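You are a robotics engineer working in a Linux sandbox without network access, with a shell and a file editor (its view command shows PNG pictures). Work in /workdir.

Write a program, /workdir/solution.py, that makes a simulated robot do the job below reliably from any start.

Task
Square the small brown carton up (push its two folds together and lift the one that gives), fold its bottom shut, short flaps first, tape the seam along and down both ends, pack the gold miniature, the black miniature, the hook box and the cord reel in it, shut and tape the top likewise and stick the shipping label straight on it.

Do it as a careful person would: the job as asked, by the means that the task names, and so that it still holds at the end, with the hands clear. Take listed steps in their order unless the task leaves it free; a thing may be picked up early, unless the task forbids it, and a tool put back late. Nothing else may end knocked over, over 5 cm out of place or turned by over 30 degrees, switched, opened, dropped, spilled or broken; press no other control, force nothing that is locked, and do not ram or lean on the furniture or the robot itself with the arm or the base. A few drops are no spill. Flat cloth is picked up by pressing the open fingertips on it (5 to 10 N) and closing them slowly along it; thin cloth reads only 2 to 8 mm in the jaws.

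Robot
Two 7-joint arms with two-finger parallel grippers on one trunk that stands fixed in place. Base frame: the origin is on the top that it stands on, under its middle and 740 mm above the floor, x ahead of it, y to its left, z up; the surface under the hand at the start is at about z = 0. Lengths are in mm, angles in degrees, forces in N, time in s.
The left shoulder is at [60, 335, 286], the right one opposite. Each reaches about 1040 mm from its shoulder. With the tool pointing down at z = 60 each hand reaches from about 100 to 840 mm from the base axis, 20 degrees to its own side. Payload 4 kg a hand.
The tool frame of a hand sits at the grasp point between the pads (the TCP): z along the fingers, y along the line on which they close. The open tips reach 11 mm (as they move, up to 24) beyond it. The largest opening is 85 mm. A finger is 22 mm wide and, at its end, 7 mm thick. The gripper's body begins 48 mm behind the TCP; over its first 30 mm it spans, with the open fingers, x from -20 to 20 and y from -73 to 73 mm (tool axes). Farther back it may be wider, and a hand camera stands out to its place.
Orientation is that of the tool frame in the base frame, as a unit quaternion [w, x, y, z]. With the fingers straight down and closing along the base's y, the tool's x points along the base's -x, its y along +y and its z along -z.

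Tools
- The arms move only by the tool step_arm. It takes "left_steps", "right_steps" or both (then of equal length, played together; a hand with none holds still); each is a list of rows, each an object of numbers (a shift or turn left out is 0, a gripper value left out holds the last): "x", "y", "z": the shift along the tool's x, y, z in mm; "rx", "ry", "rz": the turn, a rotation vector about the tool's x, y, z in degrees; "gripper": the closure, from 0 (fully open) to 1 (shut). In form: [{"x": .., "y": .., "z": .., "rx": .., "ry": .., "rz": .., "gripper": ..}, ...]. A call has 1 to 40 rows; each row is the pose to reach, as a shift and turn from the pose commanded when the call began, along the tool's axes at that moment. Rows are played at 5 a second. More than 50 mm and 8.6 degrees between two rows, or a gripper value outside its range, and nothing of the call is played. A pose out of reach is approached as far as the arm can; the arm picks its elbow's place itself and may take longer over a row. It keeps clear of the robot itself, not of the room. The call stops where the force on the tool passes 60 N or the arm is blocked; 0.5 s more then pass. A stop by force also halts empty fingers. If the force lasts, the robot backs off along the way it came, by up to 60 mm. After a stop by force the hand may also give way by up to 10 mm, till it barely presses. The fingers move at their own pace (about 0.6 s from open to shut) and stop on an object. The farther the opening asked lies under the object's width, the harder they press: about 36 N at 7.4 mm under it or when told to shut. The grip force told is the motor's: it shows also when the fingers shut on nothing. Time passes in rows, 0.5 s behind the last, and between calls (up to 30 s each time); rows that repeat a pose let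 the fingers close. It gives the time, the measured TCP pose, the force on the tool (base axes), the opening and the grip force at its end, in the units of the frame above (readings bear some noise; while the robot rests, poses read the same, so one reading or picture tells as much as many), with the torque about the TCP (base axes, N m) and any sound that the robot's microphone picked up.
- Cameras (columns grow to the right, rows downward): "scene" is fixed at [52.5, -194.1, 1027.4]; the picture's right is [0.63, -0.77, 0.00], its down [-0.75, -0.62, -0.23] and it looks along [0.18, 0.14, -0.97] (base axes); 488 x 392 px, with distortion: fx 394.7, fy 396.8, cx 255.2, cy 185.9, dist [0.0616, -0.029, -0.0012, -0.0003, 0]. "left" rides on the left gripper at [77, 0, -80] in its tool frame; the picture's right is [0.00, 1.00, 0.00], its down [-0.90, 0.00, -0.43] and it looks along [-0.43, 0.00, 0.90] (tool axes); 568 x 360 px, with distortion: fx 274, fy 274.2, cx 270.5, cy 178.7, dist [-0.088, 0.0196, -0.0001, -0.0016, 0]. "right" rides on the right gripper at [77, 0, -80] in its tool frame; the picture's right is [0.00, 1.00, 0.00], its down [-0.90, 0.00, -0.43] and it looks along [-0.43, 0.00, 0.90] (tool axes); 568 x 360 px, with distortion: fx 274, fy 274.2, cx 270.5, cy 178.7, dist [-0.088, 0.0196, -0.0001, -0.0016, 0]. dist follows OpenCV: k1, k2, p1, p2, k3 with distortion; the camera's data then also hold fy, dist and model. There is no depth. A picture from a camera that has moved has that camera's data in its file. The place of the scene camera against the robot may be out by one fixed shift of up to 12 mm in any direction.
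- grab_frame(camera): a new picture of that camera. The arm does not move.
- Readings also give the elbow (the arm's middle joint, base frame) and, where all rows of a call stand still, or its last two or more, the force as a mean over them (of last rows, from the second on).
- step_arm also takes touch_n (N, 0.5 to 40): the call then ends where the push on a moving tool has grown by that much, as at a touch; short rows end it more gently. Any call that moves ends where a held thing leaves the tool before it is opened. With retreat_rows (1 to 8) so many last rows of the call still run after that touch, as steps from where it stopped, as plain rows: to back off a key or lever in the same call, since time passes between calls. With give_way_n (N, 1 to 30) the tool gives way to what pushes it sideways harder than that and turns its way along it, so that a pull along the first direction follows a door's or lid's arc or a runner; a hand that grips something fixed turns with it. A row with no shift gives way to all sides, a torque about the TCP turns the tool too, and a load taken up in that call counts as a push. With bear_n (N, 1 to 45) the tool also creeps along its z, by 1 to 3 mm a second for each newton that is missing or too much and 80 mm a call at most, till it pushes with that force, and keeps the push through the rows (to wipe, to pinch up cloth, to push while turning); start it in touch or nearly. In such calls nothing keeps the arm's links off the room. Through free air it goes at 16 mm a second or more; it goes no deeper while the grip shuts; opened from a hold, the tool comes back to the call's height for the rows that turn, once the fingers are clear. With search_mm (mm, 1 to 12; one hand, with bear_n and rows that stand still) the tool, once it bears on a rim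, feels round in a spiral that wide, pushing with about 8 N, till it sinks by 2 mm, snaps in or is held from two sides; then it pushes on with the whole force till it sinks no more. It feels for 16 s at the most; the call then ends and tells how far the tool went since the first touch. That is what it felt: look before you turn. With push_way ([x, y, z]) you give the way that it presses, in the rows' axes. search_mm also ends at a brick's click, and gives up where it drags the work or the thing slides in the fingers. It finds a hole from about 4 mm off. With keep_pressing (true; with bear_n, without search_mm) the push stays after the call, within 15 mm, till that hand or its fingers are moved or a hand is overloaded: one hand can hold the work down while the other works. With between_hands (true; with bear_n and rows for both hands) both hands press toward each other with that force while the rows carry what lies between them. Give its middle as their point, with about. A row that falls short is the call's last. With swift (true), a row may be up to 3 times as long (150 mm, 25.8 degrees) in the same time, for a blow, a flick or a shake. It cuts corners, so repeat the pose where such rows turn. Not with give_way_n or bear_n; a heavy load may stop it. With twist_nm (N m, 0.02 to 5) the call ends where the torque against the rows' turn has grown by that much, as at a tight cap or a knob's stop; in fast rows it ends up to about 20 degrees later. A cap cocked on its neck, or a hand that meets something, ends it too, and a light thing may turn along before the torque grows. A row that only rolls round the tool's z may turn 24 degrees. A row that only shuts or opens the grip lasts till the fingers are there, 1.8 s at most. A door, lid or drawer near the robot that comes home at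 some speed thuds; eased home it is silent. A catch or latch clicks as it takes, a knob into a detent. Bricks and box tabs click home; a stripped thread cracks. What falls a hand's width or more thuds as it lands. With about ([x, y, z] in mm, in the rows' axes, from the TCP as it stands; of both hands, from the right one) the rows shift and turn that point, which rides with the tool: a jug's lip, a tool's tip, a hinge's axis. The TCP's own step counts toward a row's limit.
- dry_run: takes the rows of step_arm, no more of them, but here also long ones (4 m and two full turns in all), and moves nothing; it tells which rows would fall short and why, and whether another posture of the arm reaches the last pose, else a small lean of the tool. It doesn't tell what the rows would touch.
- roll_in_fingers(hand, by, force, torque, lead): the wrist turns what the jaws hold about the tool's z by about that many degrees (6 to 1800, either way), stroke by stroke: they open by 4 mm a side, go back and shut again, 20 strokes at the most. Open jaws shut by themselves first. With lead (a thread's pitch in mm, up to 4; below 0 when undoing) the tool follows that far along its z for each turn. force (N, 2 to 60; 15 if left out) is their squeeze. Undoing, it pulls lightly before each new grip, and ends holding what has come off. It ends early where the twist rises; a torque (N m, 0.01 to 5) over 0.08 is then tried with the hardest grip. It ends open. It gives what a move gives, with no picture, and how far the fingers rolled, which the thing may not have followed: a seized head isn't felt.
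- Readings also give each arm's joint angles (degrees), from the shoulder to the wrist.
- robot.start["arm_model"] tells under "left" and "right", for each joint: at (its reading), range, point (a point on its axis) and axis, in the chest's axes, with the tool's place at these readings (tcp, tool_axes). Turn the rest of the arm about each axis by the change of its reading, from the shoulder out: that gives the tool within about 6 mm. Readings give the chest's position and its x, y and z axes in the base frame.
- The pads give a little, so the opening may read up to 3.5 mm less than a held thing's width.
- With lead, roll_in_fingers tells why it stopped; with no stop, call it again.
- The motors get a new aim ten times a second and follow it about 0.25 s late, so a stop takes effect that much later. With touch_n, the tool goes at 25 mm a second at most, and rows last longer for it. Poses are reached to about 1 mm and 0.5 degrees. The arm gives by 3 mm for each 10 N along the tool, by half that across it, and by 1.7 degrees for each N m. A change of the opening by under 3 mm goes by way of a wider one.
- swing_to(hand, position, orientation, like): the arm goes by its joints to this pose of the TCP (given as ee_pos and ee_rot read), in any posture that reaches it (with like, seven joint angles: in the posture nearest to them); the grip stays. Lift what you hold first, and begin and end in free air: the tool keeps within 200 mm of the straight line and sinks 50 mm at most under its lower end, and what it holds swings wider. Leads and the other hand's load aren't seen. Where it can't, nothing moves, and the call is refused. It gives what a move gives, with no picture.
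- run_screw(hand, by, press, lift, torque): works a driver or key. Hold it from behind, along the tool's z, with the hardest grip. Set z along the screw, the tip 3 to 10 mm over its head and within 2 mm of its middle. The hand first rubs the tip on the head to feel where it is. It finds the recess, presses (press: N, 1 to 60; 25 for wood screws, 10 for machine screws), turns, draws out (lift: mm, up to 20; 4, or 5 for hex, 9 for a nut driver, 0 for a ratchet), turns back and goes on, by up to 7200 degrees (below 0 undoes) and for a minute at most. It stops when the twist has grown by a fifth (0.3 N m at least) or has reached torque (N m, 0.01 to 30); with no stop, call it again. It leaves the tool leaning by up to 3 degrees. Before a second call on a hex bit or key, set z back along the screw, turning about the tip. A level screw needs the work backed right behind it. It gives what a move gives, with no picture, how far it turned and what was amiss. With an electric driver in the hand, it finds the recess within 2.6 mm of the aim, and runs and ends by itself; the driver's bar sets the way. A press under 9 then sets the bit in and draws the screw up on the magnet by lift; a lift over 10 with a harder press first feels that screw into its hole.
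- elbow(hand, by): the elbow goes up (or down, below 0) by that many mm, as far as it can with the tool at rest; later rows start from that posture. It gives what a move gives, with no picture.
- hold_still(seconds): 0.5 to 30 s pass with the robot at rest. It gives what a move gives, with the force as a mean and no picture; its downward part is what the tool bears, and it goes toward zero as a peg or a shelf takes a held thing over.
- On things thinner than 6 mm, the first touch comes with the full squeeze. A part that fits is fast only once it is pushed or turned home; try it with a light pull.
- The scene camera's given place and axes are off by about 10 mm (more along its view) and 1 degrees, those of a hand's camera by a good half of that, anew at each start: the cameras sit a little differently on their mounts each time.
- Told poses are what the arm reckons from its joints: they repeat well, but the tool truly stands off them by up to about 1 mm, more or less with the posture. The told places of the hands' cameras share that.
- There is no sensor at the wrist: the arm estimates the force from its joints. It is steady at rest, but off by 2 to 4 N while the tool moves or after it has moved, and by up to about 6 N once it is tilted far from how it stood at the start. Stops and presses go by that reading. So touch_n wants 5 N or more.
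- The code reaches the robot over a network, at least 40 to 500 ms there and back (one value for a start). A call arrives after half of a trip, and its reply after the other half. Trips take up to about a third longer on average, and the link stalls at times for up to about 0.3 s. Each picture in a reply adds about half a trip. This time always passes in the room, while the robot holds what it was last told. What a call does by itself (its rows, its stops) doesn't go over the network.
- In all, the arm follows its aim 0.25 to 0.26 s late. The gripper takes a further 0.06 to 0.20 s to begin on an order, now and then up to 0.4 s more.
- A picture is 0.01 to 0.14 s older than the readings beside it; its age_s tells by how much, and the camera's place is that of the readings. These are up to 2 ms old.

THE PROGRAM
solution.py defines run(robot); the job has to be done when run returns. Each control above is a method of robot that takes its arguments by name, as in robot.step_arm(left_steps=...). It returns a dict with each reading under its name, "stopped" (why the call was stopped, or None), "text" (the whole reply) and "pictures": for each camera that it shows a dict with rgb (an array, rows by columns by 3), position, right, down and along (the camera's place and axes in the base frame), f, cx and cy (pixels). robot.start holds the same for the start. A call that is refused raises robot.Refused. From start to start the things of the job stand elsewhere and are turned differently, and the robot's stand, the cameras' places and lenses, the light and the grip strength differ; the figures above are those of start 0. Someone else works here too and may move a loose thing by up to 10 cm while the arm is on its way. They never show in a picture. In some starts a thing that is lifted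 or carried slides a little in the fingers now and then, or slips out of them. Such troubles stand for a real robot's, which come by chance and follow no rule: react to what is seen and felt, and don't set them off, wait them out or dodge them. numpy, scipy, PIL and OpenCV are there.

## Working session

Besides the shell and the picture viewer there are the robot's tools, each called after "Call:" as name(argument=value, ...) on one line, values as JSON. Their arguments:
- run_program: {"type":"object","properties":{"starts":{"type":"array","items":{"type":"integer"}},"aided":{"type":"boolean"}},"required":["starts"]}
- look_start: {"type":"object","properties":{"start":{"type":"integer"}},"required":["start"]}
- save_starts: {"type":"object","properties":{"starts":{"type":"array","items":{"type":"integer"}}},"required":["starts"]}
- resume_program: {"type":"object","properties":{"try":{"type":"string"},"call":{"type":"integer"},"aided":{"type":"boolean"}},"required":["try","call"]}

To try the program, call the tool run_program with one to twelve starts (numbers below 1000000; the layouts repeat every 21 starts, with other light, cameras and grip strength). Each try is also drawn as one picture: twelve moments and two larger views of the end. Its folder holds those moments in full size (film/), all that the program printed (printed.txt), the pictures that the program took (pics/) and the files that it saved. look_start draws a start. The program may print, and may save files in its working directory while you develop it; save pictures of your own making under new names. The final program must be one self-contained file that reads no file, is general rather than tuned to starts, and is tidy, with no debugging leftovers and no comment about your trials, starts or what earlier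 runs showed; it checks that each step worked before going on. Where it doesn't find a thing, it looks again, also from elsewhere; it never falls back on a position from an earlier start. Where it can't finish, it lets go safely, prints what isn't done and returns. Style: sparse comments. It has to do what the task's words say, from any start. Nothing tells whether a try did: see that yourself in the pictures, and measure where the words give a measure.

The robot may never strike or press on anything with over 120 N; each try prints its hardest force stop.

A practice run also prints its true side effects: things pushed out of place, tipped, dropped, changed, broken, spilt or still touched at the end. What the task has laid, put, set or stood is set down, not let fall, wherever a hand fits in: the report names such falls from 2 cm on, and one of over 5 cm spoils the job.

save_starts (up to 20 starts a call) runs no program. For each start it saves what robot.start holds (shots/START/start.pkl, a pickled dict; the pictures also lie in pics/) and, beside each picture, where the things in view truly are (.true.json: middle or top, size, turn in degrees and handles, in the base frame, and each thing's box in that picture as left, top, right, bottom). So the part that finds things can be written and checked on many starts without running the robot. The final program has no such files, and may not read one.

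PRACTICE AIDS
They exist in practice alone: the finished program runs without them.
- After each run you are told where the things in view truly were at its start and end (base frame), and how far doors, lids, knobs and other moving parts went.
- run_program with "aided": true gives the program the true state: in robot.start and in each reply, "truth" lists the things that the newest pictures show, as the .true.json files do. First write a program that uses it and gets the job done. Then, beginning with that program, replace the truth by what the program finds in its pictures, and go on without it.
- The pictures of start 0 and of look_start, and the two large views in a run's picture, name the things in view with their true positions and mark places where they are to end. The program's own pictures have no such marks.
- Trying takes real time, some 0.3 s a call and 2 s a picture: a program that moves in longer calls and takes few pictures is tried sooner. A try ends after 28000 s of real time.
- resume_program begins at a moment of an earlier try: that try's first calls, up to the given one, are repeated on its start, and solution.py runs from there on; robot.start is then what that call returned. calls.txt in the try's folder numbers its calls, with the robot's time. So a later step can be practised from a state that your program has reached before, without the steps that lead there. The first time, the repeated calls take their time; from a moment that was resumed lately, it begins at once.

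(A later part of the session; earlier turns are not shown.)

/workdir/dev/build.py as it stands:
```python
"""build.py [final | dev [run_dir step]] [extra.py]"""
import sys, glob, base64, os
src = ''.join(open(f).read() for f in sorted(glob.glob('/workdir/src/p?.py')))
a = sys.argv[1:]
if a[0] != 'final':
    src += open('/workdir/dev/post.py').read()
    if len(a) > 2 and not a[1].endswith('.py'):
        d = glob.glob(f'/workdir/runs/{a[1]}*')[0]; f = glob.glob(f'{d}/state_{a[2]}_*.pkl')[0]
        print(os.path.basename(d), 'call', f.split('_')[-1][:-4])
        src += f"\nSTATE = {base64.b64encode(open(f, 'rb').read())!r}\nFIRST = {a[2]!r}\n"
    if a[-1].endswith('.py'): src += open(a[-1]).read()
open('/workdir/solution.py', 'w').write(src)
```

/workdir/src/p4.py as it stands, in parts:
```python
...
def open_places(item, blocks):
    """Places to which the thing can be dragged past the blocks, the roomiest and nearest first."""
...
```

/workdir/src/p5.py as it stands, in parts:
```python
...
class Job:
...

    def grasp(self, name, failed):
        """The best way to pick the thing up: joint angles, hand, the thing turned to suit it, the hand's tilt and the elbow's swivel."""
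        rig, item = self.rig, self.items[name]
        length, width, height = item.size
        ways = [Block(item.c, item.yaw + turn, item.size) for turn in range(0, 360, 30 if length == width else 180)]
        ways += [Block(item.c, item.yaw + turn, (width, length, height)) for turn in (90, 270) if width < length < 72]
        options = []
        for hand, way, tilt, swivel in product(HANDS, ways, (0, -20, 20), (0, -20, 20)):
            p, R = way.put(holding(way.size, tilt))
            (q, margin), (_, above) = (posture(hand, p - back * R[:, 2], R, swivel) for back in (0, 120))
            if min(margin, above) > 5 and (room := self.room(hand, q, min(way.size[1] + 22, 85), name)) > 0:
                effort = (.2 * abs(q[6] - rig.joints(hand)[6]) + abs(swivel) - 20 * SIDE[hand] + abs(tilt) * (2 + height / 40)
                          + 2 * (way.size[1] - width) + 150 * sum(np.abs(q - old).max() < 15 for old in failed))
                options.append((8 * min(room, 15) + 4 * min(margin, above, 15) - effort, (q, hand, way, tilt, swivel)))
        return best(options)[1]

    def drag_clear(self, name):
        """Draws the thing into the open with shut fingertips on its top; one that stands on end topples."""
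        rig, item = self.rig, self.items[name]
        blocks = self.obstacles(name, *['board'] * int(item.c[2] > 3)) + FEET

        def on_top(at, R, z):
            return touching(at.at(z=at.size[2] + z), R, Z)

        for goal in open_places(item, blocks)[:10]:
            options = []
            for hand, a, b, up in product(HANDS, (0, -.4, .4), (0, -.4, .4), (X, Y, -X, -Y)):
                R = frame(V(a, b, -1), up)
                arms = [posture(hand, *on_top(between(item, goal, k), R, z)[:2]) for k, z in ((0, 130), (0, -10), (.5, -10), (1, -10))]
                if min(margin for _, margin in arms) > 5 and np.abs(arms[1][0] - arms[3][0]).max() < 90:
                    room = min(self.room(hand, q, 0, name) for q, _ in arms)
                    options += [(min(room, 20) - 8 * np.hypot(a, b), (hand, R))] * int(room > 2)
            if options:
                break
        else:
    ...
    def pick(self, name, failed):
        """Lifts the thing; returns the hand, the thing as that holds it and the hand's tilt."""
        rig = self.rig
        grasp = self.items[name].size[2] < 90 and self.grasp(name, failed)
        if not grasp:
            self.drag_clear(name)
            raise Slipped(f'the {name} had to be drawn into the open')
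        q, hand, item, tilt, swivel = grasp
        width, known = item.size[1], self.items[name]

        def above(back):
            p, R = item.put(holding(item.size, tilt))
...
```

```bash
cd /workdir; cat /tmp/d6.py; cat /tmp/x_slip.py; cat dev/post.py; cat dev/pic.py
```

```text
exec(open('/workdir/dev/pic.py').read())
for run,name,it in (('070_start102','gold miniature',Block((220,34,0),4,(80,24,105))),('070_start103','gold miniature',Block((365.7,-13,0),90,(105,24,80))),('070_start106','black miniature',Block((369.7,-86.3,0),90.8,(105,80,24))),('070_start109','gold miniature',Block((420,22,0),73.5,(105,80,24))),('070_start104','cord reel',Block((96,97,0),-8,(52,37,52))),('070_start104','cord reel',Block((100,-60,0),-8,(52,37,52))),('070_start104','hook box',Block((220,40,0),10,(70,45,26))),('070_start104','hook box',Block((200,-245,0),10,(70,45,26)))):
    job=job_of(run,'5'); rig=job.rig
    for n in ITEMS:
        if n==name: break
        del rig.things[n]
    job.note(name,it); t=time.time(); g=job.grasp(name,[]); out=[]
    job.park=lambda h:0; rig.travel=lambda h,p:out.append((h,p[1][:,2].round(2),p[1][:,0].round())); rig.go=lambda *a,**k:0
    try: job.drag_clear(name)
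    except Trouble as e: print(e)
    print(run[-3:],name,it.c,bool(g),out,job.items[name].c.round(),bool(job.grasp(name,[])),round(time.time()-t,1))
# inside
for run in ('070_start104','070_start105','070_start102'):
    st=state(run,'5'); job=job_of(run,'5'); L=open(f'runs/{run}/log.txt').read().split('\n')
    i=max(k for k,l in enumerate(L) if l.startswith('DROP')); n=sum(' picture ' in l and 'scene' not in l for l in L[:i])
    fs=[x for x in pics(run) if not os.path.basename(x).startswith('000')][n:n+12]
    name='gold miniature' if '102' in run else 'cord reel'
    for k in (0,3,9): print(run[-3:],k,[(round(s,2),b.c.round(),round(b.yaw),b.size[2]) for s,b in sorted(sightings([view(f,st) for f in fs[k:k+3]],name,V(230,-50,0),240,[],ways_to_lie(name,[34]*('cord' in name))),key=lambda x:-x[0])[:2]])

LAST = 6
_rng = None; _armed = {}
_pick, _swing, _go, _pack = Job.pick, Rig.swing, Rig.go, Job.pack
def pack(job):
    global _rng
    _rng = np.random.default_rng(int(abs(job.label.c[:2].sum() * 3 + job.gun.c[0]) // 5) + SEED)
    names = list(ITEMS)
    for n in (names[_rng.integers(2)], names[2 + _rng.integers(2)]): _armed[n] = _rng.uniform(-.15, 1.25)
    log('ARMED', _armed); _pack(job)
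def drop(rig, hand):
    log('DROP', rig.pose(hand)[0]); rig.fall = None
    load, rig.load[hand] = rig.load[hand], NOTHING
    rig.grip(hand, 85); rig.load[hand] = load
    raise Slipped('forced')
def pick(job, name, failed):
    job.rig.fall = None
    r = _pick(job, name, failed)
    if name in _armed:
        k = _armed.pop(name); p = job.rig.pose(r[0])[0]
        if k < 0: drop(job.rig, r[0])
        job.rig.fall = (k, p, np.linalg.norm(p - job.box.at(z=300)))
    return r
def swing(rig, hand, q, pose=None):
    if getattr(rig, 'fall', None) and len(rig.load[hand]):
        k, p, d = rig.fall; q0 = rig.joints(hand)
        for t in np.linspace(.1, 1, 10):
            if k < 1 and np.linalg.norm(forward(hand, q0 + (q - q0) * t)[0] - p) > k * d * .9:
                _swing(rig, hand, q0 + (q - q0) * t); drop(rig, hand)
    _swing(rig, hand, q, pose)
def go(rig, hand, way, **k):
    if getattr(rig, 'fall', None) and len(rig.load[hand]):
        p, R = rig.aim[hand]; _go(rig, hand, (p + (way[0] - p) * _rng.uniform(.05, .8), R), v=25); drop(rig, hand)
    return _go(rig, hand, way, **k)
Job.pick, Rig.swing, Rig.go, Job.pack = pick, swing, go, pack
SEED = 0


# ================= development harness
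import pickle, base64, traceback, sys, time as _time
np.set_printoptions(precision=1, suppress=True, linewidth=200)
STATE = FIRST = None; LAST = None; SIM = globals().get('SIM', False)
_log = open('log.txt', 'w')
def log(*a):
    _log.write(' '.join(' '.join(str(x).split()).replace('[ ', '[').replace(' ]', ']') for x in a) + '\n'); _log.flush()
def _truth(r):
    out = []
    for t in r.get('truth', []):
        nm = t['name']
        if nm.startswith('small brown'):
            nm = nm[19:]
            if nm == 'inside': out.append(f"in{t['top']}/{t['yaw']}")
            elif nm == '' and 'yaw' in t: out.append(f"body{t['centre']}/{t['yaw']}/{t.get('tilt')}")
            elif nm == 'left wall': out.append(f"W={t['now']:.0f}")
            elif 'flap' in nm and abs(t['now']) > 2.5: out.append(f"{nm[0]}{nm.split()[1][0].upper()}={t['now']:.0f}")
        elif 'centre' in t and 'yaw' in t:
            k = (tuple(t['centre']), t['yaw'], t.get('tilt'))
            if _seen.get(nm) != k: out.append(f"{nm}{t['centre']}/{t['yaw']}/{t.get('tilt')}"); _seen[nm] = k
    s = ' '.join(sorted(out)).replace('.0', '').replace(', ', ',')
    if s and s != _seen.get(0): log('      T', s)
    _seen[0] = s
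_seen = {}
class Spy:
    def __init__(s, r): s.r, s.start, s.Refused, s.n = r, r.start, r.Refused, 0
    def __getattr__(s, name):
        def call(**k):
            s.n += 1
            try: r = getattr(s.r, name)(**k)
            except s.Refused as e: log(s.n, 'REFUSED', name, e); raise
            if name == 'grab_frame': log(s.n, 'picture', k['camera']); _truth(r)
            for line in r.get('text', '').split('\n'):
                if 'short' in line or 'reach' in line: log(s.n, 'SHORT', line[-200:])
            if r.get('sound'): log(s.n, 'SOUND', r['sound'])
            if r.get('stopped') and 'changed by' not in r['stopped']: log(s.n, 'STOP', r['stopped'][:110], *[(h[0], r[h + '_ee_pos'], r[h + '_force']) for h in HANDS])
            return r
        return call
def _where():
    f = sys._getframe(2)
    while f and type(f.f_locals.get('self')).__name__ != 'Job': f = f.f_back
    return f'{f.f_code.co_name}:{f.f_lineno}' if f else ''
def _show(rig, h, tag):
    l = rig.last
    log(rig.robot.n, f"{l['time']:.0f}s", tag, h[0], np.round(rig.pose(h)[0]).astype(int), 'd', rig.give(h), 'F', np.round(l[h + '_force']).astype(int), 'w', round(rig.width(h), 1), *(['g', rig.give(h, (ROLLER - ON_GUN[0]) @ ON_GUN[1])] if 'tape' in tag and h == 'right' or 'press' in tag else []), *(['q', np.round(rig.joints(h)).astype(int)] if 'travel' in tag else []))
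_move, _travel, _note = Rig.move, Rig.travel, Job.note
def move(rig, left=None, right=None, **k):
    w = _where()
    if SIM: rig.robot.r.tag = w
    try: r = _move(rig, left, right, **k)
    finally:
        for h, x in zip(HANDS, (left, right)):
            if x is not None: _show(rig, h, w + (' TOUCH' if rig.last['stopped'] else ''))
        _truth(rig.last)
    return r
def travel(rig, h, *a):
    w = _where()
    if SIM: rig.robot.r.tag = w + '*'
    try: _travel(rig, h, *a)
    finally: _show(rig, h, w + ' travel')
def note(job, name, b): log('   note', name, b.c, round(b.yaw, 1), b.size); _note(job, name, b)
Rig.move, Rig.travel, Job.note = move, travel, note
def _tell(name, show=lambda r: r):
    f = globals()[name]
    def g(*a, **k):
        r = f(*a, **k); log('   =', name, *([r.c, round(r.yaw, 1), r.size, 'q', _Q[-1:]] if isinstance(r, Block) else [show(r)])); return r
    globals()[name] = g
_Q = []; _fit = fit
def fit(*a, **k):
    r = _fit(*a, **k); _Q.append(round(float(r[2]), 2)); return r
for _n in ('find_flat', 'find_label', 'find_gun', 'find_box', 'hub_in_hand', 'label_in_hand'): _tell(_n)
_tell('tape_on_end', lambda r: r * 100); _tell('plan_rise', lambda r: f'{r[0].knots[0]} {r[0].knots[3]} {r[1]:.1f}')
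_tell('calibrate', len)
def _flat(x):
    if isinstance(x, Block): return ('Block', x.c, x.yaw, x.size)
    if isinstance(x, Rise): return ('Rise', x.x, x.fold, x.z)
    if isinstance(x, dict): return {k: _flat(v) for k, v in x.items()}
    return [_flat(v) for v in x] if isinstance(x, list) else x
def _unflat(x):
    if isinstance(x, tuple) and len(x) == 4 and isinstance(x[0], str) and x[0] == 'Block': return Block(*x[1:])
    if isinstance(x, tuple) and len(x) == 4 and isinstance(x[0], str) and x[0] == 'Rise':
        r = Rise(x[1]); r.fold, r.z = x[2:]; return r
    if isinstance(x, dict): return {k: _unflat(v) for k, v in x.items()}
    return [_unflat(v) for v in x] if isinstance(x, list) else x
def save(job, name):
    if not SIM:
        pickle.dump((_flat({k: v for k, v in vars(job).items() if k != 'rig'}), _flat({k: v for k, v in vars(job.rig).items() if k not in ('robot', 'random', 'last')}), {k: v for k, v in job.rig.last.items() if k not in ('pictures', 'truth')}, job.rig.robot.n), open(f'state_{name}_{job.rig.robot.n}.pkl', 'wb'))
def load(robot):
    spy = Spy(robot)
    if not STATE: return Job(spy)
    a, b, last, spy.n = pickle.loads(base64.b64decode(STATE))
    if 'left_ee_pos' not in robot.start: spy.start = last
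    job = Job(spy); vars(job).update(_unflat(a)); vars(job.rig).update(_unflat(b)); return job
def _saving(name):
    f = getattr(Job, name)
    def g(job, *a): save(job, name + ''.join(str(x) for x in a if isinstance(x, int))); return f(job, *a)
    setattr(Job, name, g)
_saving('tape')
def run(robot):
    job = load(robot); _truth(robot.start)
    try:
        if 'custom' in globals(): return custom(job, job.rig)
        for k, (name, step) in list(enumerate(job.steps()))[int(FIRST or 0):LAST]:
            log('==', k, name); save(job, k); step()
        log('== finished'); save(job, 'end')
    except Trouble as e: log('TROUBLE', e); print('TROUBLE', e); SIM or robot.grab_frame(camera='scene'); job.give_up()
    except Exception: log(traceback.format_exc()); print(traceback.format_exc()[-600:])
_tell('sightings', lambda r: [f'{s:.2f} {b.c} {b.yaw:.0f} h{b.size[2]:.0f}' for s, b in sorted(r, key=lambda x: -x[0])[:2]])
import sys, json, glob, os, time, pickle; sys.path.insert(0, "/workdir/dev")
exec(open('/workdir/dev/data.py').read())
exec(''.join(open(f'/workdir/src/{p}.py').read() for p in ('p3', 'p4', 'p5')))
def state(run, name='*'):
    fs = sorted(glob.glob(f'/workdir/runs/{run}*/state_{name}_*.pkl'), key=lambda f: int(f.split('_')[-1][:-4]))
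    return pickle.load(open(fs[-1], 'rb'))
def pics(run, pat='t'): return sorted(glob.glob(f'/workdir/runs/{run}*/pics/*{pat}.png'))
def view(f, st, width=85):
    v = load(f, st[1]['mounts']); v.hidden[:] = 0
    b = placed(hand_balls(width)[:19], *v.tool); b[:, 3] += 4; v.hide(np.vstack([b, MAST + (0, 0, 0, 4)] + [c + (0, 0, 0, 7) for c in COLUMNS.values()]))
    v.sort_colours(st[1]['table'][v.hand]); return v
def unflat(x):
    if isinstance(x, tuple) and len(x) == 4 and isinstance(x[0], str) and x[0] == 'Block': return Block(*x[1:])
    if isinstance(x, dict): return {k: unflat(v) for k, v in x.items()}
    return [unflat(v) for v in x] if isinstance(x, list) else x
def job_of(run, name):
    a, b, last, n = state(run, name)
    class R: start = last
    job = Job(R); vars(job).update(unflat(a)); vars(job.rig).update(unflat(b)); return job
def pics_until(run, n):
    d = glob.glob(f'/workdir/runs/{run}*')[0]; k = sum(1 for l in open(d + '/log.txt') if ' picture ' in l and 'scene' not in l and int(l.split()[0]) <= n)
    return [x for x in sorted(glob.glob(d + '/pics/*t.png')) if not os.path.basename(x).startswith('000')][:k]
```

```bash
cd /workdir; cp -r src /tmp/src_v5; python3 - <<'E'
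import re
s=open('src/p5.py').read()
s=s.replace('''    def grasp(self, name, failed):
        """The best way to pick the thing up: joint angles, hand, the thing turned to suit it, the hand's tilt and the elbow's swivel."""
        rig, item = self.rig, self.items[name]
''','''    def grasp(self, name, item, failed=()):
        """The best way to pick the thing up: joint angles, hand, the thing turned to suit it, the hand's tilt and the elbow's swivel."""
        rig = self.rig
''')
s=s.replace('''        for goal in open_places(item, blocks)[:10]:
            options = []
''','''        for goal in open_places(item, blocks)[:20]:
            if item.size[2] < 90 and not self.grasp(name, goal):
                continue
            options = []
''')
s=s.replace("self.grasp(name, failed)","self.grasp(name, self.items[name], failed)")
open('src/p5.py','w').write(s)
E
sed -i 's/job.grasp(name,\[\])/job.grasp(name,job.items[name])/g' /tmp/d6.py; sed -i '/^# inside/,$d' /tmp/d6.py; time python3 /tmp/d6.py; cat src/p3.py
```

```text
102 gold miniature [220.  34.   0.] False [('right', array([ 0. , -0.4, -0.9]), array([ 0.,  1., -0.]))] [352.  80.   0.] True 1.5
103 gold miniature [365.7 -13.    0. ] False [('right', array([-0.3,  0.3, -0.9]), array([ 1.,  0., -0.]))] [ 417. -206.    0.] True 8.5
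106 black miniature [369.7 -86.3   0. ] False [('right', array([-0.4,  0. , -0.9]), array([ 0., -1.,  0.]))] [ 406. -121.    0.] True 1.6
109 gold miniature [420.  22.   0.] False [('right', array([ 0. , -0.4, -0.9]), array([-1.,  0.,  0.]))] [399. 110.   0.] True 1.6
104 cord reel [96. 97.  0.] True [('right', array([ 0.,  0., -1.]), array([0., 1., 0.]))] [185. 108.   0.] True 1.7
neither hand can get at the cord reel
104 cord reel [100. -60.   0.] False [] [100. -60.   0.] False 5.2
104 hook box [220.  40.   0.] True [('right', array([ 0. , -0.4, -0.9]), array([ 0.,  1., -0.]))] [146.  92.   0.] True 1.8
neither hand can get at the hook box
104 hook box [ 200. -245.    0.] False [] [ 200. -245.    0.] False 18.0


# ---------------------------------------------------------------- moving and looking

MAST = np.array([(0, 0, z, 52) for z in (10, 45)] + [(x, 0, 101, 26) for x in (50, 25, 0, -25, -50)]
                + [(-.2 * z, 0, 110 + z, 20) for z in range(0, 700, 25)])
BRACKET = Block((14, 0, 92), 0, (120, 48, 19))
COLUMNS = {h: np.array([(60, 330 * SIDE[h], z, 48) for z in range(65, 300, 28)]) for h in HANDS}
ROOM = [BRACKET, Block((300, -800, 0), 0, (2000, 200, 2000)), Block((850, 0, 0), 0, (200, 2000, 2000)),
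        Block((630, 0, 785), 0, (600, 2000, 600))]
FEET = [Block((x, y, 0), 0, (120, 120, 100)) for x, y in ((0, 0), (60, 330), (60, -330))]
FAR_EDGE = Block((690, 0, 0), 0, (200, 2000, 60))
NOTHING = np.zeros((0, 4))


def other(hand):
    return HANDS[hand == 'left']


def ball_gap(A, B):
    return (np.linalg.norm(A[:, None, :3] - B[:, :3], axis=2) - A[:, 3:] - B[:, 3]).min()


def block_gap(balls, block):
    return (block.distance(balls[:, :3]) - balls[:, 3]).min()


class Rig:
    """The robot, what it was last told, what it carries and what stands round it."""

    def __init__(self, robot):
        self.robot, self.last = robot, robot.start
        self.aim = {h: self.pose(h) for h in HANDS}
        self.load = {h: NOTHING for h in HANDS}
        self.mounts = {h: np.zeros(6) for h in HANDS}
        self.table, self.things = {}, {}
        self.random = np.random.default_rng(0)

    def pose(self, hand):
        w, x, y, z = self.last[hand + '_ee_rot']
        return V(*self.last[hand + '_ee_pos']), Rotation.from_quat([x, y, z, w]).as_matrix()

    def joints(self, hand):
        return V(*self.last[hand + '_joint angles'])

    def width(self, hand):
        return self.last[hand + '_grip_width']

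    def give(self, hand, point=(0, 0, 0)):
        """How far a point of the tool is pushed from where it was told to be."""
        (p, R), (p0, R0) = self.pose(hand), self.aim[hand]
        return p - p0 + (R - R0) @ point

    def balls(self, hand, q=None):
        q = self.joints(hand) if q is None else q
        return np.vstack([placed(self.load[hand], *forward(hand, q)[:2]), arm_balls(hand, q, self.width(hand))])

    def gaps(self, hand, q, rest):
        """Clearances of the arm at q, each less its safety margin; rest: the balls of the other arm."""
        A = self.balls(hand, q)
        blocks = ROOM + [b for thing in self.things.values() for b in thing]
        return np.array([ball_gap(A, rest) - 50, ball_gap(A[:-14], np.vstack([A[-7:], COLUMNS[hand]])) - 35,
                         ball_gap(A, np.vstack([MAST, COLUMNS[other(hand)]])) - 35, (A[:, 2] - A[:, 3]).min() - 30]
                        + [block_gap(A, b) - 25 for b in blocks])

    def clearance(self, hand, q):
        return self.gaps(hand, q, self.balls(other(hand))).min()

    def move(self, left=None, right=None, v=40, w=7.5, hold=0, within=None, **options):
        """Goes straight through poses (place, axes[, opening]), by v mm and w degrees a row at most.

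        Returns False if a touch that was asked for ended the move."""
        ways = {h: way if isinstance(way, list) else [way] for h, way in zip(HANDS, (left, right)) if way is not None}
        if within:
            ways = {h: [within.put(pose) for pose in way] for h, way in ways.items()}
        rows = [{h: self.aim[h] for h in ways}]
        for k in range(max(map(len, ways.values()))):
            begin, end = rows[-1], {h: way[min(k, len(way) - 1)] for h, way in ways.items()}
            n = int(max(max(np.linalg.norm(end[h][0] - begin[h][0]) / v,
                            np.linalg.norm(rvec(begin[h][1].T @ end[h][1])) / w) for h in ways) - 1e-6) + 1
            rows += [{h: (begin[h][0] + (end[h][0] - begin[h][0]) * i / n, slerp(begin[h][1], end[h][1], i / n)) + end[h][2:]
                      for h in ways} for i in range(1, n + 1)]
        rows, failures = rows[1:] + rows[-1:] * hold, 0
        while rows:
            steps = {h + '_steps': [self.row(h, row[h]) for row in rows[:40]] for h in ways}
            try:
                self.last = self.robot.step_arm(**steps, **options)
            except self.robot.Refused as refusal:
                raise Trouble(f'a move was refused: {refusal}')
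            stopped = self.last['stopped']
            short = re.findall(r'(left|right) hand out of reach[^:]*: row (\d+)', self.last['text'])
            done = int(short[0][1]) if short else min(len(rows), 40)
            resting = {h: self.aim[h] for h in HANDS if h not in ways}
            self.aim.update({h: rows[done - 1][h][:2] for h in ways})
            self.aim.update({h: self.pose(h) for h in HANDS if stopped or h in dict(short)})
            if short and not stopped:
                failures += 1
                if failures > 3 or any(np.linalg.norm(self.aim[h][0] - rows[done - 1][h][0]) > 15 for h in ways):
                    raise Trouble(f'the {short[0][0]} hand fell short')
            if not stopped:
                rows = rows[done:]
            elif self.let_go(stopped):
                rest = rows[max(int(re.search(r'row (\d+)', stopped)[1]) - 1, 0):]
                return self.move(**resting, **{h: [row[h] for row in rest] for h in ways}, v=48, w=8.4, **options)
            elif 'touch_n' in options:
                return False
            else:
                raise Trouble(f'the arm was stopped {stopped}')
            if any(np.linalg.norm(self.give(h)) > 25 for h in ways):
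                self.aim.update({h: self.pose(h) for h in ways})
                raise Trouble('the arms were in each other\'s way')
        return True

    def both(self, pairs, **options):
        return self.move(*map(list, zip(*pairs)), **options)

    def go(self, hand, way, **options):
        return self.move(**{hand: way}, **options)

    def grip(self, hand, width):
        self.go(hand, self.aim[hand] + (width,), hold=2)
        return self.width(hand)

    def row(self, hand, pose):
        p, R = self.aim[hand]
        row = dict(zip(('x', 'y', 'z', 'rx', 'ry', 'rz'), np.r_[R.T @ (pose[0] - p), rvec(R.T @ pose[1])].tolist()))
        if len(pose) > 2:
            row['gripper'] = float(np.clip(1 - pose[2] / 85, 0, 1))
        return row

    def let_go(self, stopped):
        """Whether a stop only tells that the fingers came off something that they weren't carrying."""
        if 'held thing left' not in stopped:
            return False
        for hand in HANDS:
            if len(self.load[hand]) and other(hand) + ' hand' not in stopped:
                raise Slipped(f'the load slipped out of the {hand} hand')
        return True

    def swing(self, hand, q, pose=None):
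        p, R = pose[:2] if pose else forward(hand, q)[:2]
        x, y, z, w = Rotation.from_matrix(R).as_quat().tolist()
        self.last = self.robot.swing_to(hand=hand, position=p.tolist(), orientation=[w, x, y, z], like=q.tolist())
        stopped = self.last['stopped']
        self.aim.update({h: self.pose(h) for h in HANDS} if stopped else {hand: (p, R)})
        if stopped and not self.let_go(stopped):
            raise Trouble(f'the arm was stopped {stopped}')
        if stopped:
            self.swing(hand, q, pose)

    def route(self, hand, goal, attempt):
        """Joint angles to go through, clear of all that is known."""
        start, rest = self.joints(hand), self.balls(other(hand))
        need = np.minimum(0, np.minimum(self.gaps(hand, start, rest), self.gaps(hand, goal, rest)) - 3)

        def free(q):
            return (np.minimum(LOW, start) <= q).all() and (q <= np.maximum(HIGH, start)).all() and (self.gaps(hand, q, rest) >= need).all()

        def joined(a, b):
            ks = np.linspace(0, 1, int(np.abs(b - a).max() / 3) + 2)[1:-1]
            return all(free(a + (b - a) * k) for k in self.random.permutation(ks))

        def cost(a, b):
            return np.linalg.norm((a - b) * (1, 1, .8, 1, .5, .5, .3))

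        if attempt < 2 and joined(start, goal):
            return [goal]
        nodes = [start, goal]
        for q, by in product((start, goal), (70 * Z, 150 * Z, 250 * Z, V(90, 0, 90))):
            p, R = forward(hand, q)[:2]
            nodes.append(inverse(hand, p + by, R, q)[0])
        (p0, R0), (p1, R1) = forward(hand, start)[:2], forward(hand, goal)[:2]
        for k, by in product((.25, .5, .7, .85), (0 * Z, 55 * Z, V(30, 0, 55), 120 * Z)):
            nodes.append(inverse(hand, p0 + (p1 - p0) * k + by, slerp(R0, R1, k), start + (goal - start) * k)[0])
        seeds = len(nodes)
        for spread in np.linspace(3, 35, 150 + 150 * attempt):
            a, b = self.random.choice(seeds, 2, replace=False)
            nodes.append(nodes[a] + (nodes[b] - nodes[a]) * self.random.random() + self.random.normal(0, spread, 7))
        nodes = nodes[:2] + [q for q in nodes[2:] if free(q)]
        heap, done = [(0, 0, [0])], set()
        while heap:
            _, length, path = heappop(heap)
            if path[-1] in done or path == [0, 1] or path[1:] and not joined(nodes[path[-2]], nodes[path[-1]]):
                continue
            if path[-1] == 1:
                return [nodes[k] for k in path[1:]]
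            done.add(path[-1])
            for k in set(range(len(nodes))) - done:
                further = length + cost(nodes[path[-1]], nodes[k]) + 10
                heappush(heap, (further + cost(nodes[k], goal), further, path + [k]))

    def travel(self, hand, pose, swivel=0):
        """Goes to a pose through free air, ending in the arm's usual posture."""
        goal, margin = posture(hand, *pose[:2], swivel)
        if margin < 0:
            raise Trouble(f'a place is out of reach of the {hand} hand')
        for attempt in range(5):
            try:
                for q in self.route(hand, goal, attempt) or ():
                    start = self.joints(hand)
                    n = int(np.abs(q - start)[:6].max() / (20 if attempt else 50)) + 1
                    for k in range(1, n + 1):
                        self.swing(hand, start + (q - start) * k / n, pose if q is goal and k == n else None)
                    if q is goal:
                        return
            except self.robot.Refused:
                pass
        raise Trouble(f'the {hand} arm found no way')

    def view(self, hand, picture):
        view = View(picture, self.mounts[hand])
        fingers = placed(hand_balls(self.width(hand))[:19], *self.pose(hand))
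        view.hide(np.vstack([fingers + (0, 0, 0, 4), self.balls(other(hand)) + (0, 0, 0, 8), MAST + (0, 0, 0, 4)]
                            + [c + (0, 0, 0, 7) for c in COLUMNS.values()]))
        if hand in self.table:
            view.sort_colours(self.table[hand])
        return view

    def look(self, hand):
        return self.view(hand, self.robot.grab_frame(camera=hand)['pictures'][hand])

    def look_past_fingers(self, hand):
        if self.width(hand) < 80 and not len(self.load[hand]):
            self.grip(hand, 85)
        return self.look(hand)

    def look_from(self, hand, eyes, target, ups=(X, Y, -Y, -X)):
        """A view of target from the first of the eyes that the camera can get to, or None."""
        for eye in eyes:
            options = []
            for up in ups:
                if np.linalg.norm(np.cross(unit(target - eye), unit(up))) > .4:
                    pose = looking(eye, target, up)
                    q, margin = posture(hand, *pose)
                    if margin > 6 and self.clearance(hand, q) > -5:
                        options.append((np.linalg.norm((q - self.joints(hand)) * (1, 1, 1, 1, 1, 1, .5)), pose))
            if options:
                self.travel(hand, min(options, key=lambda o: o[0])[1])
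                return self.look_past_fingers(hand)
real	0m40.154s
user	0m40.279s
sys	0m0.032s
```

```bash
cd /workdir; python3 dev/build.py dev /tmp/x_slip.py; python3 -m pyflakes solution.py | head
```

```text
python3.13: No module named pyflakes
```

Call:
run_program(starts=[102,103,104,106,108,109], aided=true)

```text
start 102: the program ran to its end; ended at 799 s after 319 calls; force stops 0; side effects: parcel cord was dropped, not set down; picture: runs/071_start102/film.png
truly, at the start (base frame, mm): gold miniature middle [150.0, 155.0, 51.0], turned 93.0 degrees; small brown carton inside top [70.0, -71.0, 99.0], turned -90.0 degrees; black miniature middle [215.0, 159.0, 51.0], turned 93.0 degrees; hook box middle [363.0, 166.0, 24.0], turned 93.0 degrees; cord reel middle [284.0, 162.0, 30.0], turned 93.0 degrees; shipping label middle [339.0, -346.0, 75.0], turned -90.0 degrees; carton leaflet middle [540.0, -166.0, 133.0], turned -90.0 degrees; label feeder middle [365.0, -346.0, 38.0], turned -90.0 degrees; order board middle [260.0, 161.0, 6.0], turned 93.0 degrees; small brown carton back top flap middle [214.0, -261.0, 12.0], turned to 0.0 degrees (shut 90.0, open 0.0); small brown carton left top flap middle [210.0, -56.0, 9.0], turned to 0.0 degrees (shut 90.0, open 0.0)
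truly, at the end (base frame, mm): small brown carton middle [142.0, -127.0, 52.0], turned 93.0 degrees; gold miniature middle [258.0, -142.0, 19.0], turned -90.0 degrees; black miniature middle [227.0, -74.0, 47.0], turned -3.0 degrees; hook box middle [248.0, -128.0, 44.0], turned 1.0 degrees; cord reel middle [255.0, -30.0, 33.0], turned -4.0 degrees; shipping label middle [339.0, -346.0, 75.0], turned -90.0 degrees; small brown carton left top flap middle [245.0, -230.0, 147.0], turned to 0.2 degrees (shut 90.0, open 0.0); small brown carton right top flap middle [232.0, -5.0, 147.0], turned to -1.4 degrees (shut 90.0, open 0.0); small brown carton back top flap middle [335.0, -110.0, 151.0], turned to 0.6 degrees (shut 90.0, open 0.0); label feeder middle [365.0, -346.0, 38.0], turned -90.0 degrees; small brown carton left wall middle [245.0, -230.0, 52.0], turned to 88.0 degrees (shut 90.0, open 0.0); small brown carton right wall middle [233.0, -6.0, 52.0], turned to 88.0 degrees (shut 90.0, open 0.0); small brown carton front top flap middle [143.0, -127.0, 151.0], turned to 0.6 degrees (shut 90.0, open 0.0); order board middle [260.0, 161.0, 6.0], turned 93.0 degrees; small brown carton back wall middle [335.0, -110.0, 52.0], turned to 92.0 degrees (shut 90.0, open 0.0); carton leaflet middle [540.0, -166.0, 133.0], turned -90.0 degrees
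truly, parts that move: small brown carton back top flap turns from 90 (shut) to 0 (open) degrees: 0 at the start, -1.5 to 6.5 on the way, 0.6 at the end; small brown carton left top flap turns from 90 (shut) to 0 (open) degrees: 0 at the start, 0 to 0.2 on the way, 0.2 at the end; small brown carton back wall turns from 90 (shut) to 0 (open) degrees: 178 at the start, 46.6 to 178 on the way, 92 at the end; small brown carton back bottom flap turns from 90 (shut) to 0 (open) degrees: 0 at the start, 0 to 90.3 on the way, 90 at the end; small brown carton front top flap turns from 90 (shut) to 0 (open) degrees: 0 at the start, -0.3 to 7.9 on the way, 0.6 at the end; small brown carton left wall turns from 90 (shut) to 0 (open) degrees: 2 at the start, 2 to 133.4 on the way, 88 at the end; small brown carton right top flap turns from 90 (shut) to 0 (open) degrees: -0 at the start, -3.4 to 1.5 on the way, -1.4 at the end; small brown carton right wall turns from 90 (shut) to 0 (open) degrees: 2 at the start, 2 to 133.4 on the way, 88 at the end
forced
the hook box wasn't caught
forced

start 103: the program ran to its end; ended at 808 s after 323 calls; force stops 0; side effects: none; picture: runs/071_start103/film.png
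truly, at the start (base frame, mm): gold miniature middle [368.0, 125.0, 51.0], turned -110.0 degrees; small brown carton inside top [90.0, -114.0, 99.0], turned -98.0 degrees; black miniature middle [306.0, 147.0, 51.0], turned -110.0 degrees; hook box middle [167.0, 196.0, 24.0], turned -110.0 degrees; cord reel middle [241.0, 170.0, 30.0], turned -110.0 degrees; shipping label middle [339.0, -346.0, 75.0], turned -90.0 degrees; carton leaflet middle [579.0, -137.0, 133.0], turned -83.0 degrees; label feeder middle [365.0, -346.0, 38.0], turned -90.0 degrees; small brown carton left top flap middle [230.0, -118.0, 9.0], turned to 0.0 degrees (shut 90.0, open 0.0); small brown carton front top flap middle [232.0, -133.0, 2.0], turned to 0.0 degrees (shut 90.0, open 0.0); small brown carton back top flap middle [206.0, -321.0, 12.0], turned to 0.0 degrees (shut 90.0, open 0.0); blue team shirt middle [654.0, 221.0, 31.0], its own corners (two of the hem, then the upper outer ends) [[686.0, 232.0, 9.0], [660.0, 239.0, 1.0], [596.0, 307.0, 1.0], [681.0, 121.0, 2.0]], the middle of its top edge [610.0, 204.0, 2.0], 21% lying open; order board middle [264.0, 162.0, 6.0], turned -110.0 degrees; small brown carton left wall middle [136.0, -105.0, 9.0], turned to 2.0 degrees (shut 90.0, open 0.0)
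truly, at the end (base frame, mm): small brown carton middle [147.0, -101.0, 52.0], turned 89.0 degrees; gold miniature middle [263.0, -142.0, 19.0], turned -91.0 degrees; small brown carton inside top [244.0, -103.0, 8.0], turned 89.0 degrees; black miniature middle [268.0, 160.0, 42.0], turned -109.0 degrees; hook box middle [166.0, 197.0, 24.0], turned -110.0 degrees; cord reel middle [211.0, 180.0, 30.0], turned -107.0 degrees; shipping label middle [339.0, -346.0, 75.0], turned -90.0 degrees; small brown carton left top flap middle [242.0, -211.0, 147.0], turned to 0.2 degrees (shut 90.0, open 0.0); red tape gun middle [121.0, -498.0, 29.0], turned 4.0 degrees; small brown carton front top flap middle [147.0, -101.0, 151.0], turned to 0.4 degrees (shut 90.0, open 0.0); small brown carton left wall middle [242.0, -211.0, 52.0], turned to 88.0 degrees (shut 90.0, open 0.0); label feeder middle [365.0, -346.0, 38.0], turned -90.0 degrees; small brown carton back top flap middle [340.0, -97.0, 151.0], turned to 0.7 degrees (shut 90.0, open 0.0); small brown carton left bottom flap middle [241.0, -163.0, 5.0], turned to 89.8 degrees (shut 90.0, open 0.0)
truly, parts that move: small brown carton left top flap turns from 90 (shut) to 0 (open) degrees: 0 at the start, 0 to 0.3 on the way, 0.2 at the end; small brown carton front top flap turns from 90 (shut) to 0 (open) degrees: 0 at the start, -0.1 to 7 on the way, 0.4 at the end; small brown carton back top flap turns from 90 (shut) to 0 (open) degrees: 0 at the start, -1 to 2.7 on the way, 0.7 at the end; small brown carton left wall turns from 90 (shut) to 0 (open) degrees: 2 at the start, 2 to 132.1 on the way, 88 at the end; small brown carton back wall turns from 90 (shut) to 0 (open) degrees: 178 at the start, 47.9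 to 178 on the way, 92 at the end; small brown carton back bottom flap turns from 90 (shut) to 0 (open) degrees: 0 at the start, -1.4 to 90.2 on the way, 90 at the end; small brown carton left bottom flap turns from 90 (shut) to 0 (open) degrees: 0 at the start, 0 to 93.8 on the way, 89.8 at the end; small brown carton front bottom flap turns from 90 (shut) to 0 (open) degrees: 0 at the start, -5.4 to 90.2 on the way, 90 at the end
the load slipped out of the right hand
forced
the black miniature isn't where it was
TROUBLE the black miniature wasn't found

start 104: the program ran to its end; ended at 740 s after 297 calls; force stops 0; side effects: parcel black was dropped, not set down; parcel cord was dropped, not set down; picture: runs/071_start104/film.png
truly, at the start (base frame, mm): gold miniature middle [451.0, 199.0, 51.0], turned -78.0 degrees; small brown carton inside top [79.0, -102.0, 99.0], turned -96.0 degrees; black miniature middle [387.0, 186.0, 51.0], turned -78.0 degrees; hook box middle [242.0, 156.0, 24.0], turned -78.0 degrees; cord reel middle [319.0, 172.0, 30.0], turned -78.0 degrees; shipping label middle [307.0, -312.0, 75.0], turned -97.0 degrees; carton leaflet middle [549.0, -187.0, 133.0], turned -96.0 degrees; label feeder middle [333.0, -315.0, 38.0], turned -97.0 degrees; order board middle [343.0, 177.0, 6.0], turned -78.0 degrees; small brown carton front top flap middle [222.0, -116.0, 2.0], turned to 0.0 degrees (shut 90.0, open 0.0); small brown carton left top flap middle [220.0, -101.0, 9.0], turned to 0.0 degrees (shut 90.0, open 0.0); small brown carton back top flap middle [202.0, -305.0, 12.0], turned to 0.0 degrees (shut 90.0, open 0.0)
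truly, at the end (base frame, mm): small brown carton middle [128.0, -105.0, 52.0], turned 90.0 degrees; gold miniature middle [245.0, -147.0, 47.0], turned -89.0 degrees; black miniature middle [210.0, -146.0, 47.0], turned -92.0 degrees; hook box middle [225.0, -47.0, 20.0], turned 180.0 degrees; cord reel middle [225.0, -46.0, 52.0], turned -49.0 degrees; shipping label middle [307.0, -312.0, 75.0], turned -97.0 degrees; small brown carton right top flap middle [226.0, 10.0, 147.0], turned to 0.4 degrees (shut 90.0, open 0.0); small brown carton left top flap middle [225.0, -214.0, 147.0], turned to 0.1 degrees (shut 90.0, open 0.0); small brown carton back top flap middle [322.0, -99.0, 151.0], turned to 0.3 degrees (shut 90.0, open 0.0); label feeder middle [333.0, -315.0, 38.0], turned -97.0 degrees; small brown carton right wall middle [226.0, 10.0, 52.0], turned to 88.0 degrees (shut 90.0, open 0.0); small brown carton left wall middle [225.0, -214.0, 52.0], turned to 88.0 degrees (shut 90.0, open 0.0); order board middle [343.0, 177.0, 6.0], turned -79.0 degrees; small brown carton front top flap middle [129.0, -105.0, 151.0], turned to 1.0 degrees (shut 90.0, open 0.0); small brown carton back wall middle [322.0, -99.0, 52.0], turned to 92.0 degrees (shut 90.0, open 0.0); carton leaflet middle [549.0, -187.0, 133.0], turned -96.0 degrees
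truly, parts that move: small brown carton front top flap turns from 90 (shut) to 0 (open) degrees: 0 at the start, -0.1 to 6.6 on the way, 1 at the end; small brown carton left top flap turns from 90 (shut) to 0 (open) degrees: 0 at the start, 0 to 0.1 on the way, 0.1 at the end; small brown carton back top flap turns from 90 (shut) to 0 (open) degrees: 0 at the start, -1.1 to 5.4 on the way, 0.3 at the end; small brown carton back wall turns from 90 (shut) to 0 (open) degrees: 178 at the start, 46.2 to 178 on the way, 92 at the end; small brown carton back bottom flap turns from 90 (shut) to 0 (open) degrees: 0 at the start, -1.5 to 90.2 on the way, 90 at the end; small brown carton left wall turns from 90 (shut) to 0 (open) degrees: 2 at the start, 2 to 133.8 on the way, 88 at the end; small brown carton left bottom flap turns from 90 (shut) to 0 (open) degrees: 0 at the start, 0 to 94 on the way, 89.8 at the end; small brown carton front bottom flap turns from 90 (shut) to 0 (open) degrees: 0 at the start, -5 to 90.2 on the way, 90 at the end
forced
the cord reel wasn't caught
forced

start 106: the program ran to its end; ended at 694 s after 283 calls; force stops 0; side effects: parcel black was dropped, not set down; parcel cord was dropped, not set down; picture: runs/071_start106/film.png
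truly, at the start (base frame, mm): small brown carton middle [163.0, -64.0, 2.0], turned -99.0 degrees; gold miniature middle [495.0, 265.0, 51.0], turned -71.0 degrees; small brown carton inside top [119.0, -57.0, 99.0], turned -99.0 degrees; black miniature middle [433.0, 243.0, 51.0], turned -71.0 degrees; hook box middle [294.0, 194.0, 24.0], turned -71.0 degrees; cord reel middle [368.0, 220.0, 30.0], turned -71.0 degrees; shipping label middle [323.0, -316.0, 75.0], turned -99.0 degrees; carton leaflet middle [578.0, -120.0, 133.0], turned -85.0 degrees; label feeder middle [349.0, -320.0, 38.0], turned -99.0 degrees; small brown carton left top flap middle [260.0, -64.0, 9.0], turned to 0.0 degrees (shut 90.0, open 0.0); small brown carton front top flap middle [261.0, -80.0, 2.0], turned to 0.0 degrees (shut 90.0, open 0.0); order board middle [391.0, 228.0, 6.0], turned -71.0 degrees; small brown carton back top flap middle [231.0, -267.0, 12.0], turned to 0.0 degrees (shut 90.0, open 0.0); small brown carton left wall middle [166.0, -49.0, 9.0], turned to 2.0 degrees (shut 90.0, open 0.0)
truly, at the end (base frame, mm): small brown carton middle [133.0, -101.0, 53.0], turned 90.0 degrees; gold miniature middle [248.0, -143.0, 47.0], turned -90.0 degrees; small brown carton inside top [229.0, -101.0, 8.0], turned 90.0 degrees; black miniature middle [228.0, -34.0, 19.0], turned 4.0 degrees; hook box middle [229.0, -43.0, 44.0], turned 180.0 degrees; cord reel middle [228.0, -44.0, 76.0], turned -141.0 degrees; shipping label middle [323.0, -316.0, 75.0], turned -99.0 degrees; small brown carton left top flap middle [229.0, -209.0, 147.0], turned to 0.1 degrees (shut 90.0, open 0.0); small brown carton right top flap middle [230.0, 15.0, 147.0], turned to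 -1.4 degrees (shut 90.0, open 0.0); small brown carton back top flap middle [326.0, -95.0, 151.0], turned to -0.0 degrees (shut 90.0, open 0.0); label feeder middle [349.0, -320.0, 38.0], turned -99.0 degrees; small brown carton left wall middle [229.0, -210.0, 52.0], turned to 88.0 degrees (shut 90.0, open 0.0); small brown carton right wall middle [230.0, 14.0, 52.0], turned to 88.0 degrees (shut 90.0, open 0.0); small brown carton front top flap middle [133.0, -101.0, 151.0], turned to 0.9 degrees (shut 90.0, open 0.0); small brown carton back wall middle [326.0, -95.0, 52.0], turned to 92.0 degrees (shut 90.0, open 0.0); order board middle [391.0, 228.0, 6.0], turned -71.0 degrees
truly, parts that move: small brown carton left top flap turns from 90 (shut) to 0 (open) degrees: 0 at the start, 0 to 0.1 on the way, 0.1 at the end; small brown carton front top flap turns from 90 (shut) to 0 (open) degrees: 0 at the start, -0.3 to 8.3 on the way, 0.9 at the end; small brown carton back top flap turns from 90 (shut) to 0 (open) degrees: 0 at the start, -0.9 to 7.7 on the way, -0 at the end; small brown carton left wall turns from 90 (shut) to 0 (open) degrees: 2 at the start, 2 to 135 on the way, 88 at the end; small brown carton back wall turns from 90 (shut) to 0 (open) degrees: 178 at the start, 45 to 178 on the way, 92 at the end; small brown carton back bottom flap turns from 90 (shut) to 0 (open) degrees: 0 at the start, -0.7 to 90.2 on the way, 90 at the end; small brown carton left bottom flap turns from 90 (shut) to 0 (open) degrees: 0 at the start, 0 to 93.7 on the way, 89.8 at the end; small brown carton front bottom flap turns from 90 (shut) to 0 (open) degrees: 0 at the start, -4.6 to 90.2 on the way, 90 at the end
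forced
forced

start 108: the program ran to its end; ended at 806 s after 318 calls; force stops 0; side effects: none; picture: runs/071_start108/film.png
truly, at the start (base frame, mm): small brown carton middle [164.0, -89.0, 2.0], turned -121.0 degrees; gold miniature middle [233.0, 102.0, 51.0], turned -180.0 degrees; small brown carton inside top [126.0, -66.0, 99.0], turned -121.0 degrees; black miniature middle [232.0, 167.0, 51.0], turned -180.0 degrees; hook box middle [231.0, 315.0, 24.0], turned -180.0 degrees; cord reel middle [232.0, 236.0, 30.0], turned -180.0 degrees; shipping label middle [323.0, -329.0, 75.0], turned -88.0 degrees; carton leaflet middle [575.0, -177.0, 133.0], turned -82.0 degrees; small brown carton left top flap middle [253.0, -125.0, 9.0], turned to 0.0 degrees (shut 90.0, open 0.0); small brown carton front top flap middle [249.0, -140.0, 2.0], turned to 0.0 degrees (shut 90.0, open 0.0); order board middle [232.0, 212.0, 6.0], turned -180.0 degrees; label feeder middle [349.0, -328.0, 38.0], turned -88.0 degrees; blue team shirt middle [654.0, 221.0, 31.0], its own corners (two of the hem, then the upper outer ends) [[686.0, 232.0, 9.0], [660.0, 239.0, 1.0], [596.0, 307.0, 1.0], [681.0, 121.0, 2.0]], the middle of its top edge [610.0, 204.0, 2.0], 21% lying open; small brown carton left wall middle [172.0, -76.0, 9.0], turned to 2.0 degrees (shut 90.0, open 0.0); small brown carton left bottom flap middle [91.0, -27.0, 9.0], turned to 0.0 degrees (shut 90.0, open 0.0); small brown carton back top flap middle [151.0, -303.0, 12.0], turned to 0.0 degrees (shut 90.0, open 0.0)
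truly, at the end (base frame, mm): small brown carton middle [140.0, -103.0, 52.0], turned 90.0 degrees; gold miniature middle [257.0, -142.0, 47.0], turned -89.0 degrees; black miniature middle [218.0, -144.0, 47.0], turned -90.0 degrees; hook box middle [237.0, -47.0, 20.0], turned 90.0 degrees; cord reel middle [237.0, -47.0, 52.0], turned 5.0 degrees; shipping label middle [323.0, -329.0, 75.0], turned -88.0 degrees; small brown carton right top flap middle [237.0, 10.0, 147.0], turned to 0.3 degrees (shut 90.0, open 0.0); small brown carton left top flap middle [236.0, -213.0, 147.0], turned to 0.1 degrees (shut 90.0, open 0.0); small brown carton back top flap middle [333.0, -100.0, 151.0], turned to 0.9 degrees (shut 90.0, open 0.0); label feeder middle [349.0, -328.0, 38.0], turned -88.0 degrees; small brown carton right wall middle [238.0, 11.0, 52.0], turned to 88.6 degrees (shut 90.0, open 0.0); small brown carton left wall middle [236.0, -213.0, 52.0], turned to 88.6 degrees (shut 90.0, open 0.0); small brown carton back wall middle [333.0, -100.0, 52.0], turned to 91.4 degrees (shut 90.0, open 0.0); carton leaflet middle [575.0, -177.0, 133.0], turned -82.0 degrees; small brown carton front top flap middle [140.0, -103.0, 151.0], turned to 0.7 degrees (shut 90.0, open 0.0); order board middle [232.0, 212.0, 6.0], turned -180.0 degrees
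truly, parts that move: small brown carton left top flap turns from 90 (shut) to 0 (open) degrees: 0 at the start, 0 to 0.1 on the way, 0.1 at the end; small brown carton front top flap turns from 90 (shut) to 0 (open) degrees: 0 at the start, -0.4 to 6.6 on the way, 0.7 at the end; small brown carton left wall turns from 90 (shut) to 0 (open) degrees: 2 at the start, 2 to 134 on the way, 88.6 at the end; small brown carton left bottom flap turns from 90 (shut) to 0 (open) degrees: 0 at the start, 0 to 93.8 on the way, 89.7 at the end; small brown carton back top flap turns from 90 (shut) to 0 (open) degrees: 0 at the start, 0 to 10.1 on the way, 0.9 at the end; small brown carton back wall turns from 90 (shut) to 0 (open) degrees: 178 at the start, 46 to 178 on the way, 91.4 at the end; small brown carton front bottom flap turns from 90 (shut) to 0 (open) degrees: 0 at the start, -5.2 to 90.2 on the way, 90 at the end; small brown carton right top flap turns from 90 (shut) to 0 (open) degrees: -0 at the start, -0 to 0.3 on the way, 0.3 at the end
forced
forced

start 109: the program ran to its end; ended at 917 s after 338 calls; force stops 0; side effects: none; picture: runs/071_start109/film.png
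truly, at the start (base frame, mm): gold miniature middle [329.0, 290.0, 51.0], turned -14.0 degrees; small brown carton inside top [112.0, -97.0, 99.0], turned -93.0 degrees; black miniature middle [314.0, 227.0, 51.0], turned -14.0 degrees; hook box middle [279.0, 83.0, 24.0], turned -14.0 degrees; cord reel middle [298.0, 160.0, 30.0], turned -14.0 degrees; shipping label middle [339.0, -307.0, 75.0], turned -91.0 degrees; order board middle [304.0, 183.0, 6.0], turned -14.0 degrees; carton leaflet middle [583.0, -163.0, 133.0], turned -87.0 degrees; blue team shirt middle [654.0, 221.0, 31.0], its own corners (two of the hem, then the upper outer ends) [[686.0, 232.0, 9.0], [660.0, 239.0, 1.0], [596.0, 307.0, 1.0], [681.0, 121.0, 2.0]], the middle of its top edge [610.0, 204.0, 2.0], 21% lying open; label feeder middle [365.0, -308.0, 38.0], turned -91.0 degrees; small brown carton left top flap middle [252.0, -89.0, 9.0], turned to 0.0 degrees (shut 90.0, open 0.0); small brown carton back top flap middle [246.0, -294.0, 12.0], turned to 0.0 degrees (shut 90.0, open 0.0); small brown carton front top flap middle [255.0, -105.0, 2.0], turned to 0.0 degrees (shut 90.0, open 0.0)
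truly, at the end (base frame, mm): small brown carton middle [144.0, -99.0, 52.0], turned 90.0 degrees; gold miniature middle [261.0, -146.0, 19.0], turned 90.0 degrees; small brown carton inside top [241.0, -99.0, 8.0], turned 90.0 degrees; black miniature middle [220.0, -71.0, 47.0], turned 0.0 degrees; hook box middle [246.0, -127.0, 44.0], turned 0.0 degrees; cord reel middle [240.0, -121.0, 76.0], turned -44.0 degrees; shipping label middle [339.0, -307.0, 75.0], turned -91.0 degrees; small brown carton left top flap middle [241.0, -211.0, 147.0], turned to 0.1 degrees (shut 90.0, open 0.0); small brown carton right top flap middle [241.0, 12.0, 147.0], turned to 0.5 degrees (shut 90.0, open 0.0); small brown carton back top flap middle [338.0, -100.0, 151.0], turned to 0.4 degrees (shut 90.0, open 0.0); label feeder middle [365.0, -308.0, 38.0], turned -91.0 degrees; small brown carton left wall middle [241.0, -211.0, 52.0], turned to 90.1 degrees (shut 90.0, open 0.0); small brown carton right wall middle [241.0, 12.0, 52.0], turned to 90.1 degrees (shut 90.0, open 0.0); small brown carton back wall middle [338.0, -100.0, 52.0], turned to 89.9 degrees (shut 90.0, open 0.0); small brown carton front top flap middle [145.0, -99.0, 151.0], turned to 0.8 degrees (shut 90.0, open 0.0); order board middle [304.0, 184.0, 6.0], turned -14.0 degrees
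truly, parts that move: small brown carton left top flap turns from 90 (shut) to 0 (open) degrees: 0 at the start, 0 to 0.1 on the way, 0.1 at the end; small brown carton back top flap turns from 90 (shut) to 0 (open) degrees: 0 at the start, -0.9 to 4.9 on the way, 0.4 at the end; small brown carton front top flap turns from 90 (shut) to 0 (open) degrees: 0 at the start, -0.1 to 7.4 on the way, 0.8 at the end; small brown carton back wall turns from 90 (shut) to 0 (open) degrees: 178 at the start, 46.7 to 178 on the way, 89.9 at the end; small brown carton back bottom flap turns from 90 (shut) to 0 (open) degrees: 0 at the start, -1.1 to 90.2 on the way, 90 at the end; small brown carton left wall turns from 90 (shut) to 0 (open) degrees: 2 at the start, 2 to 133.3 on the way, 90.1 at the end; small brown carton left bottom flap turns from 90 (shut) to 0 (open) degrees: 0 at the start, 0 to 93.6 on the way, 89.7 at the end; small brown carton right top flap turns from 90 (shut) to 0 (open) degrees: -0 at the start, -0 to 0.6 on the way, 0.5 at the end
the load slipped out of the right hand
forced
the gold miniature had to be drawn into the open
forced
```

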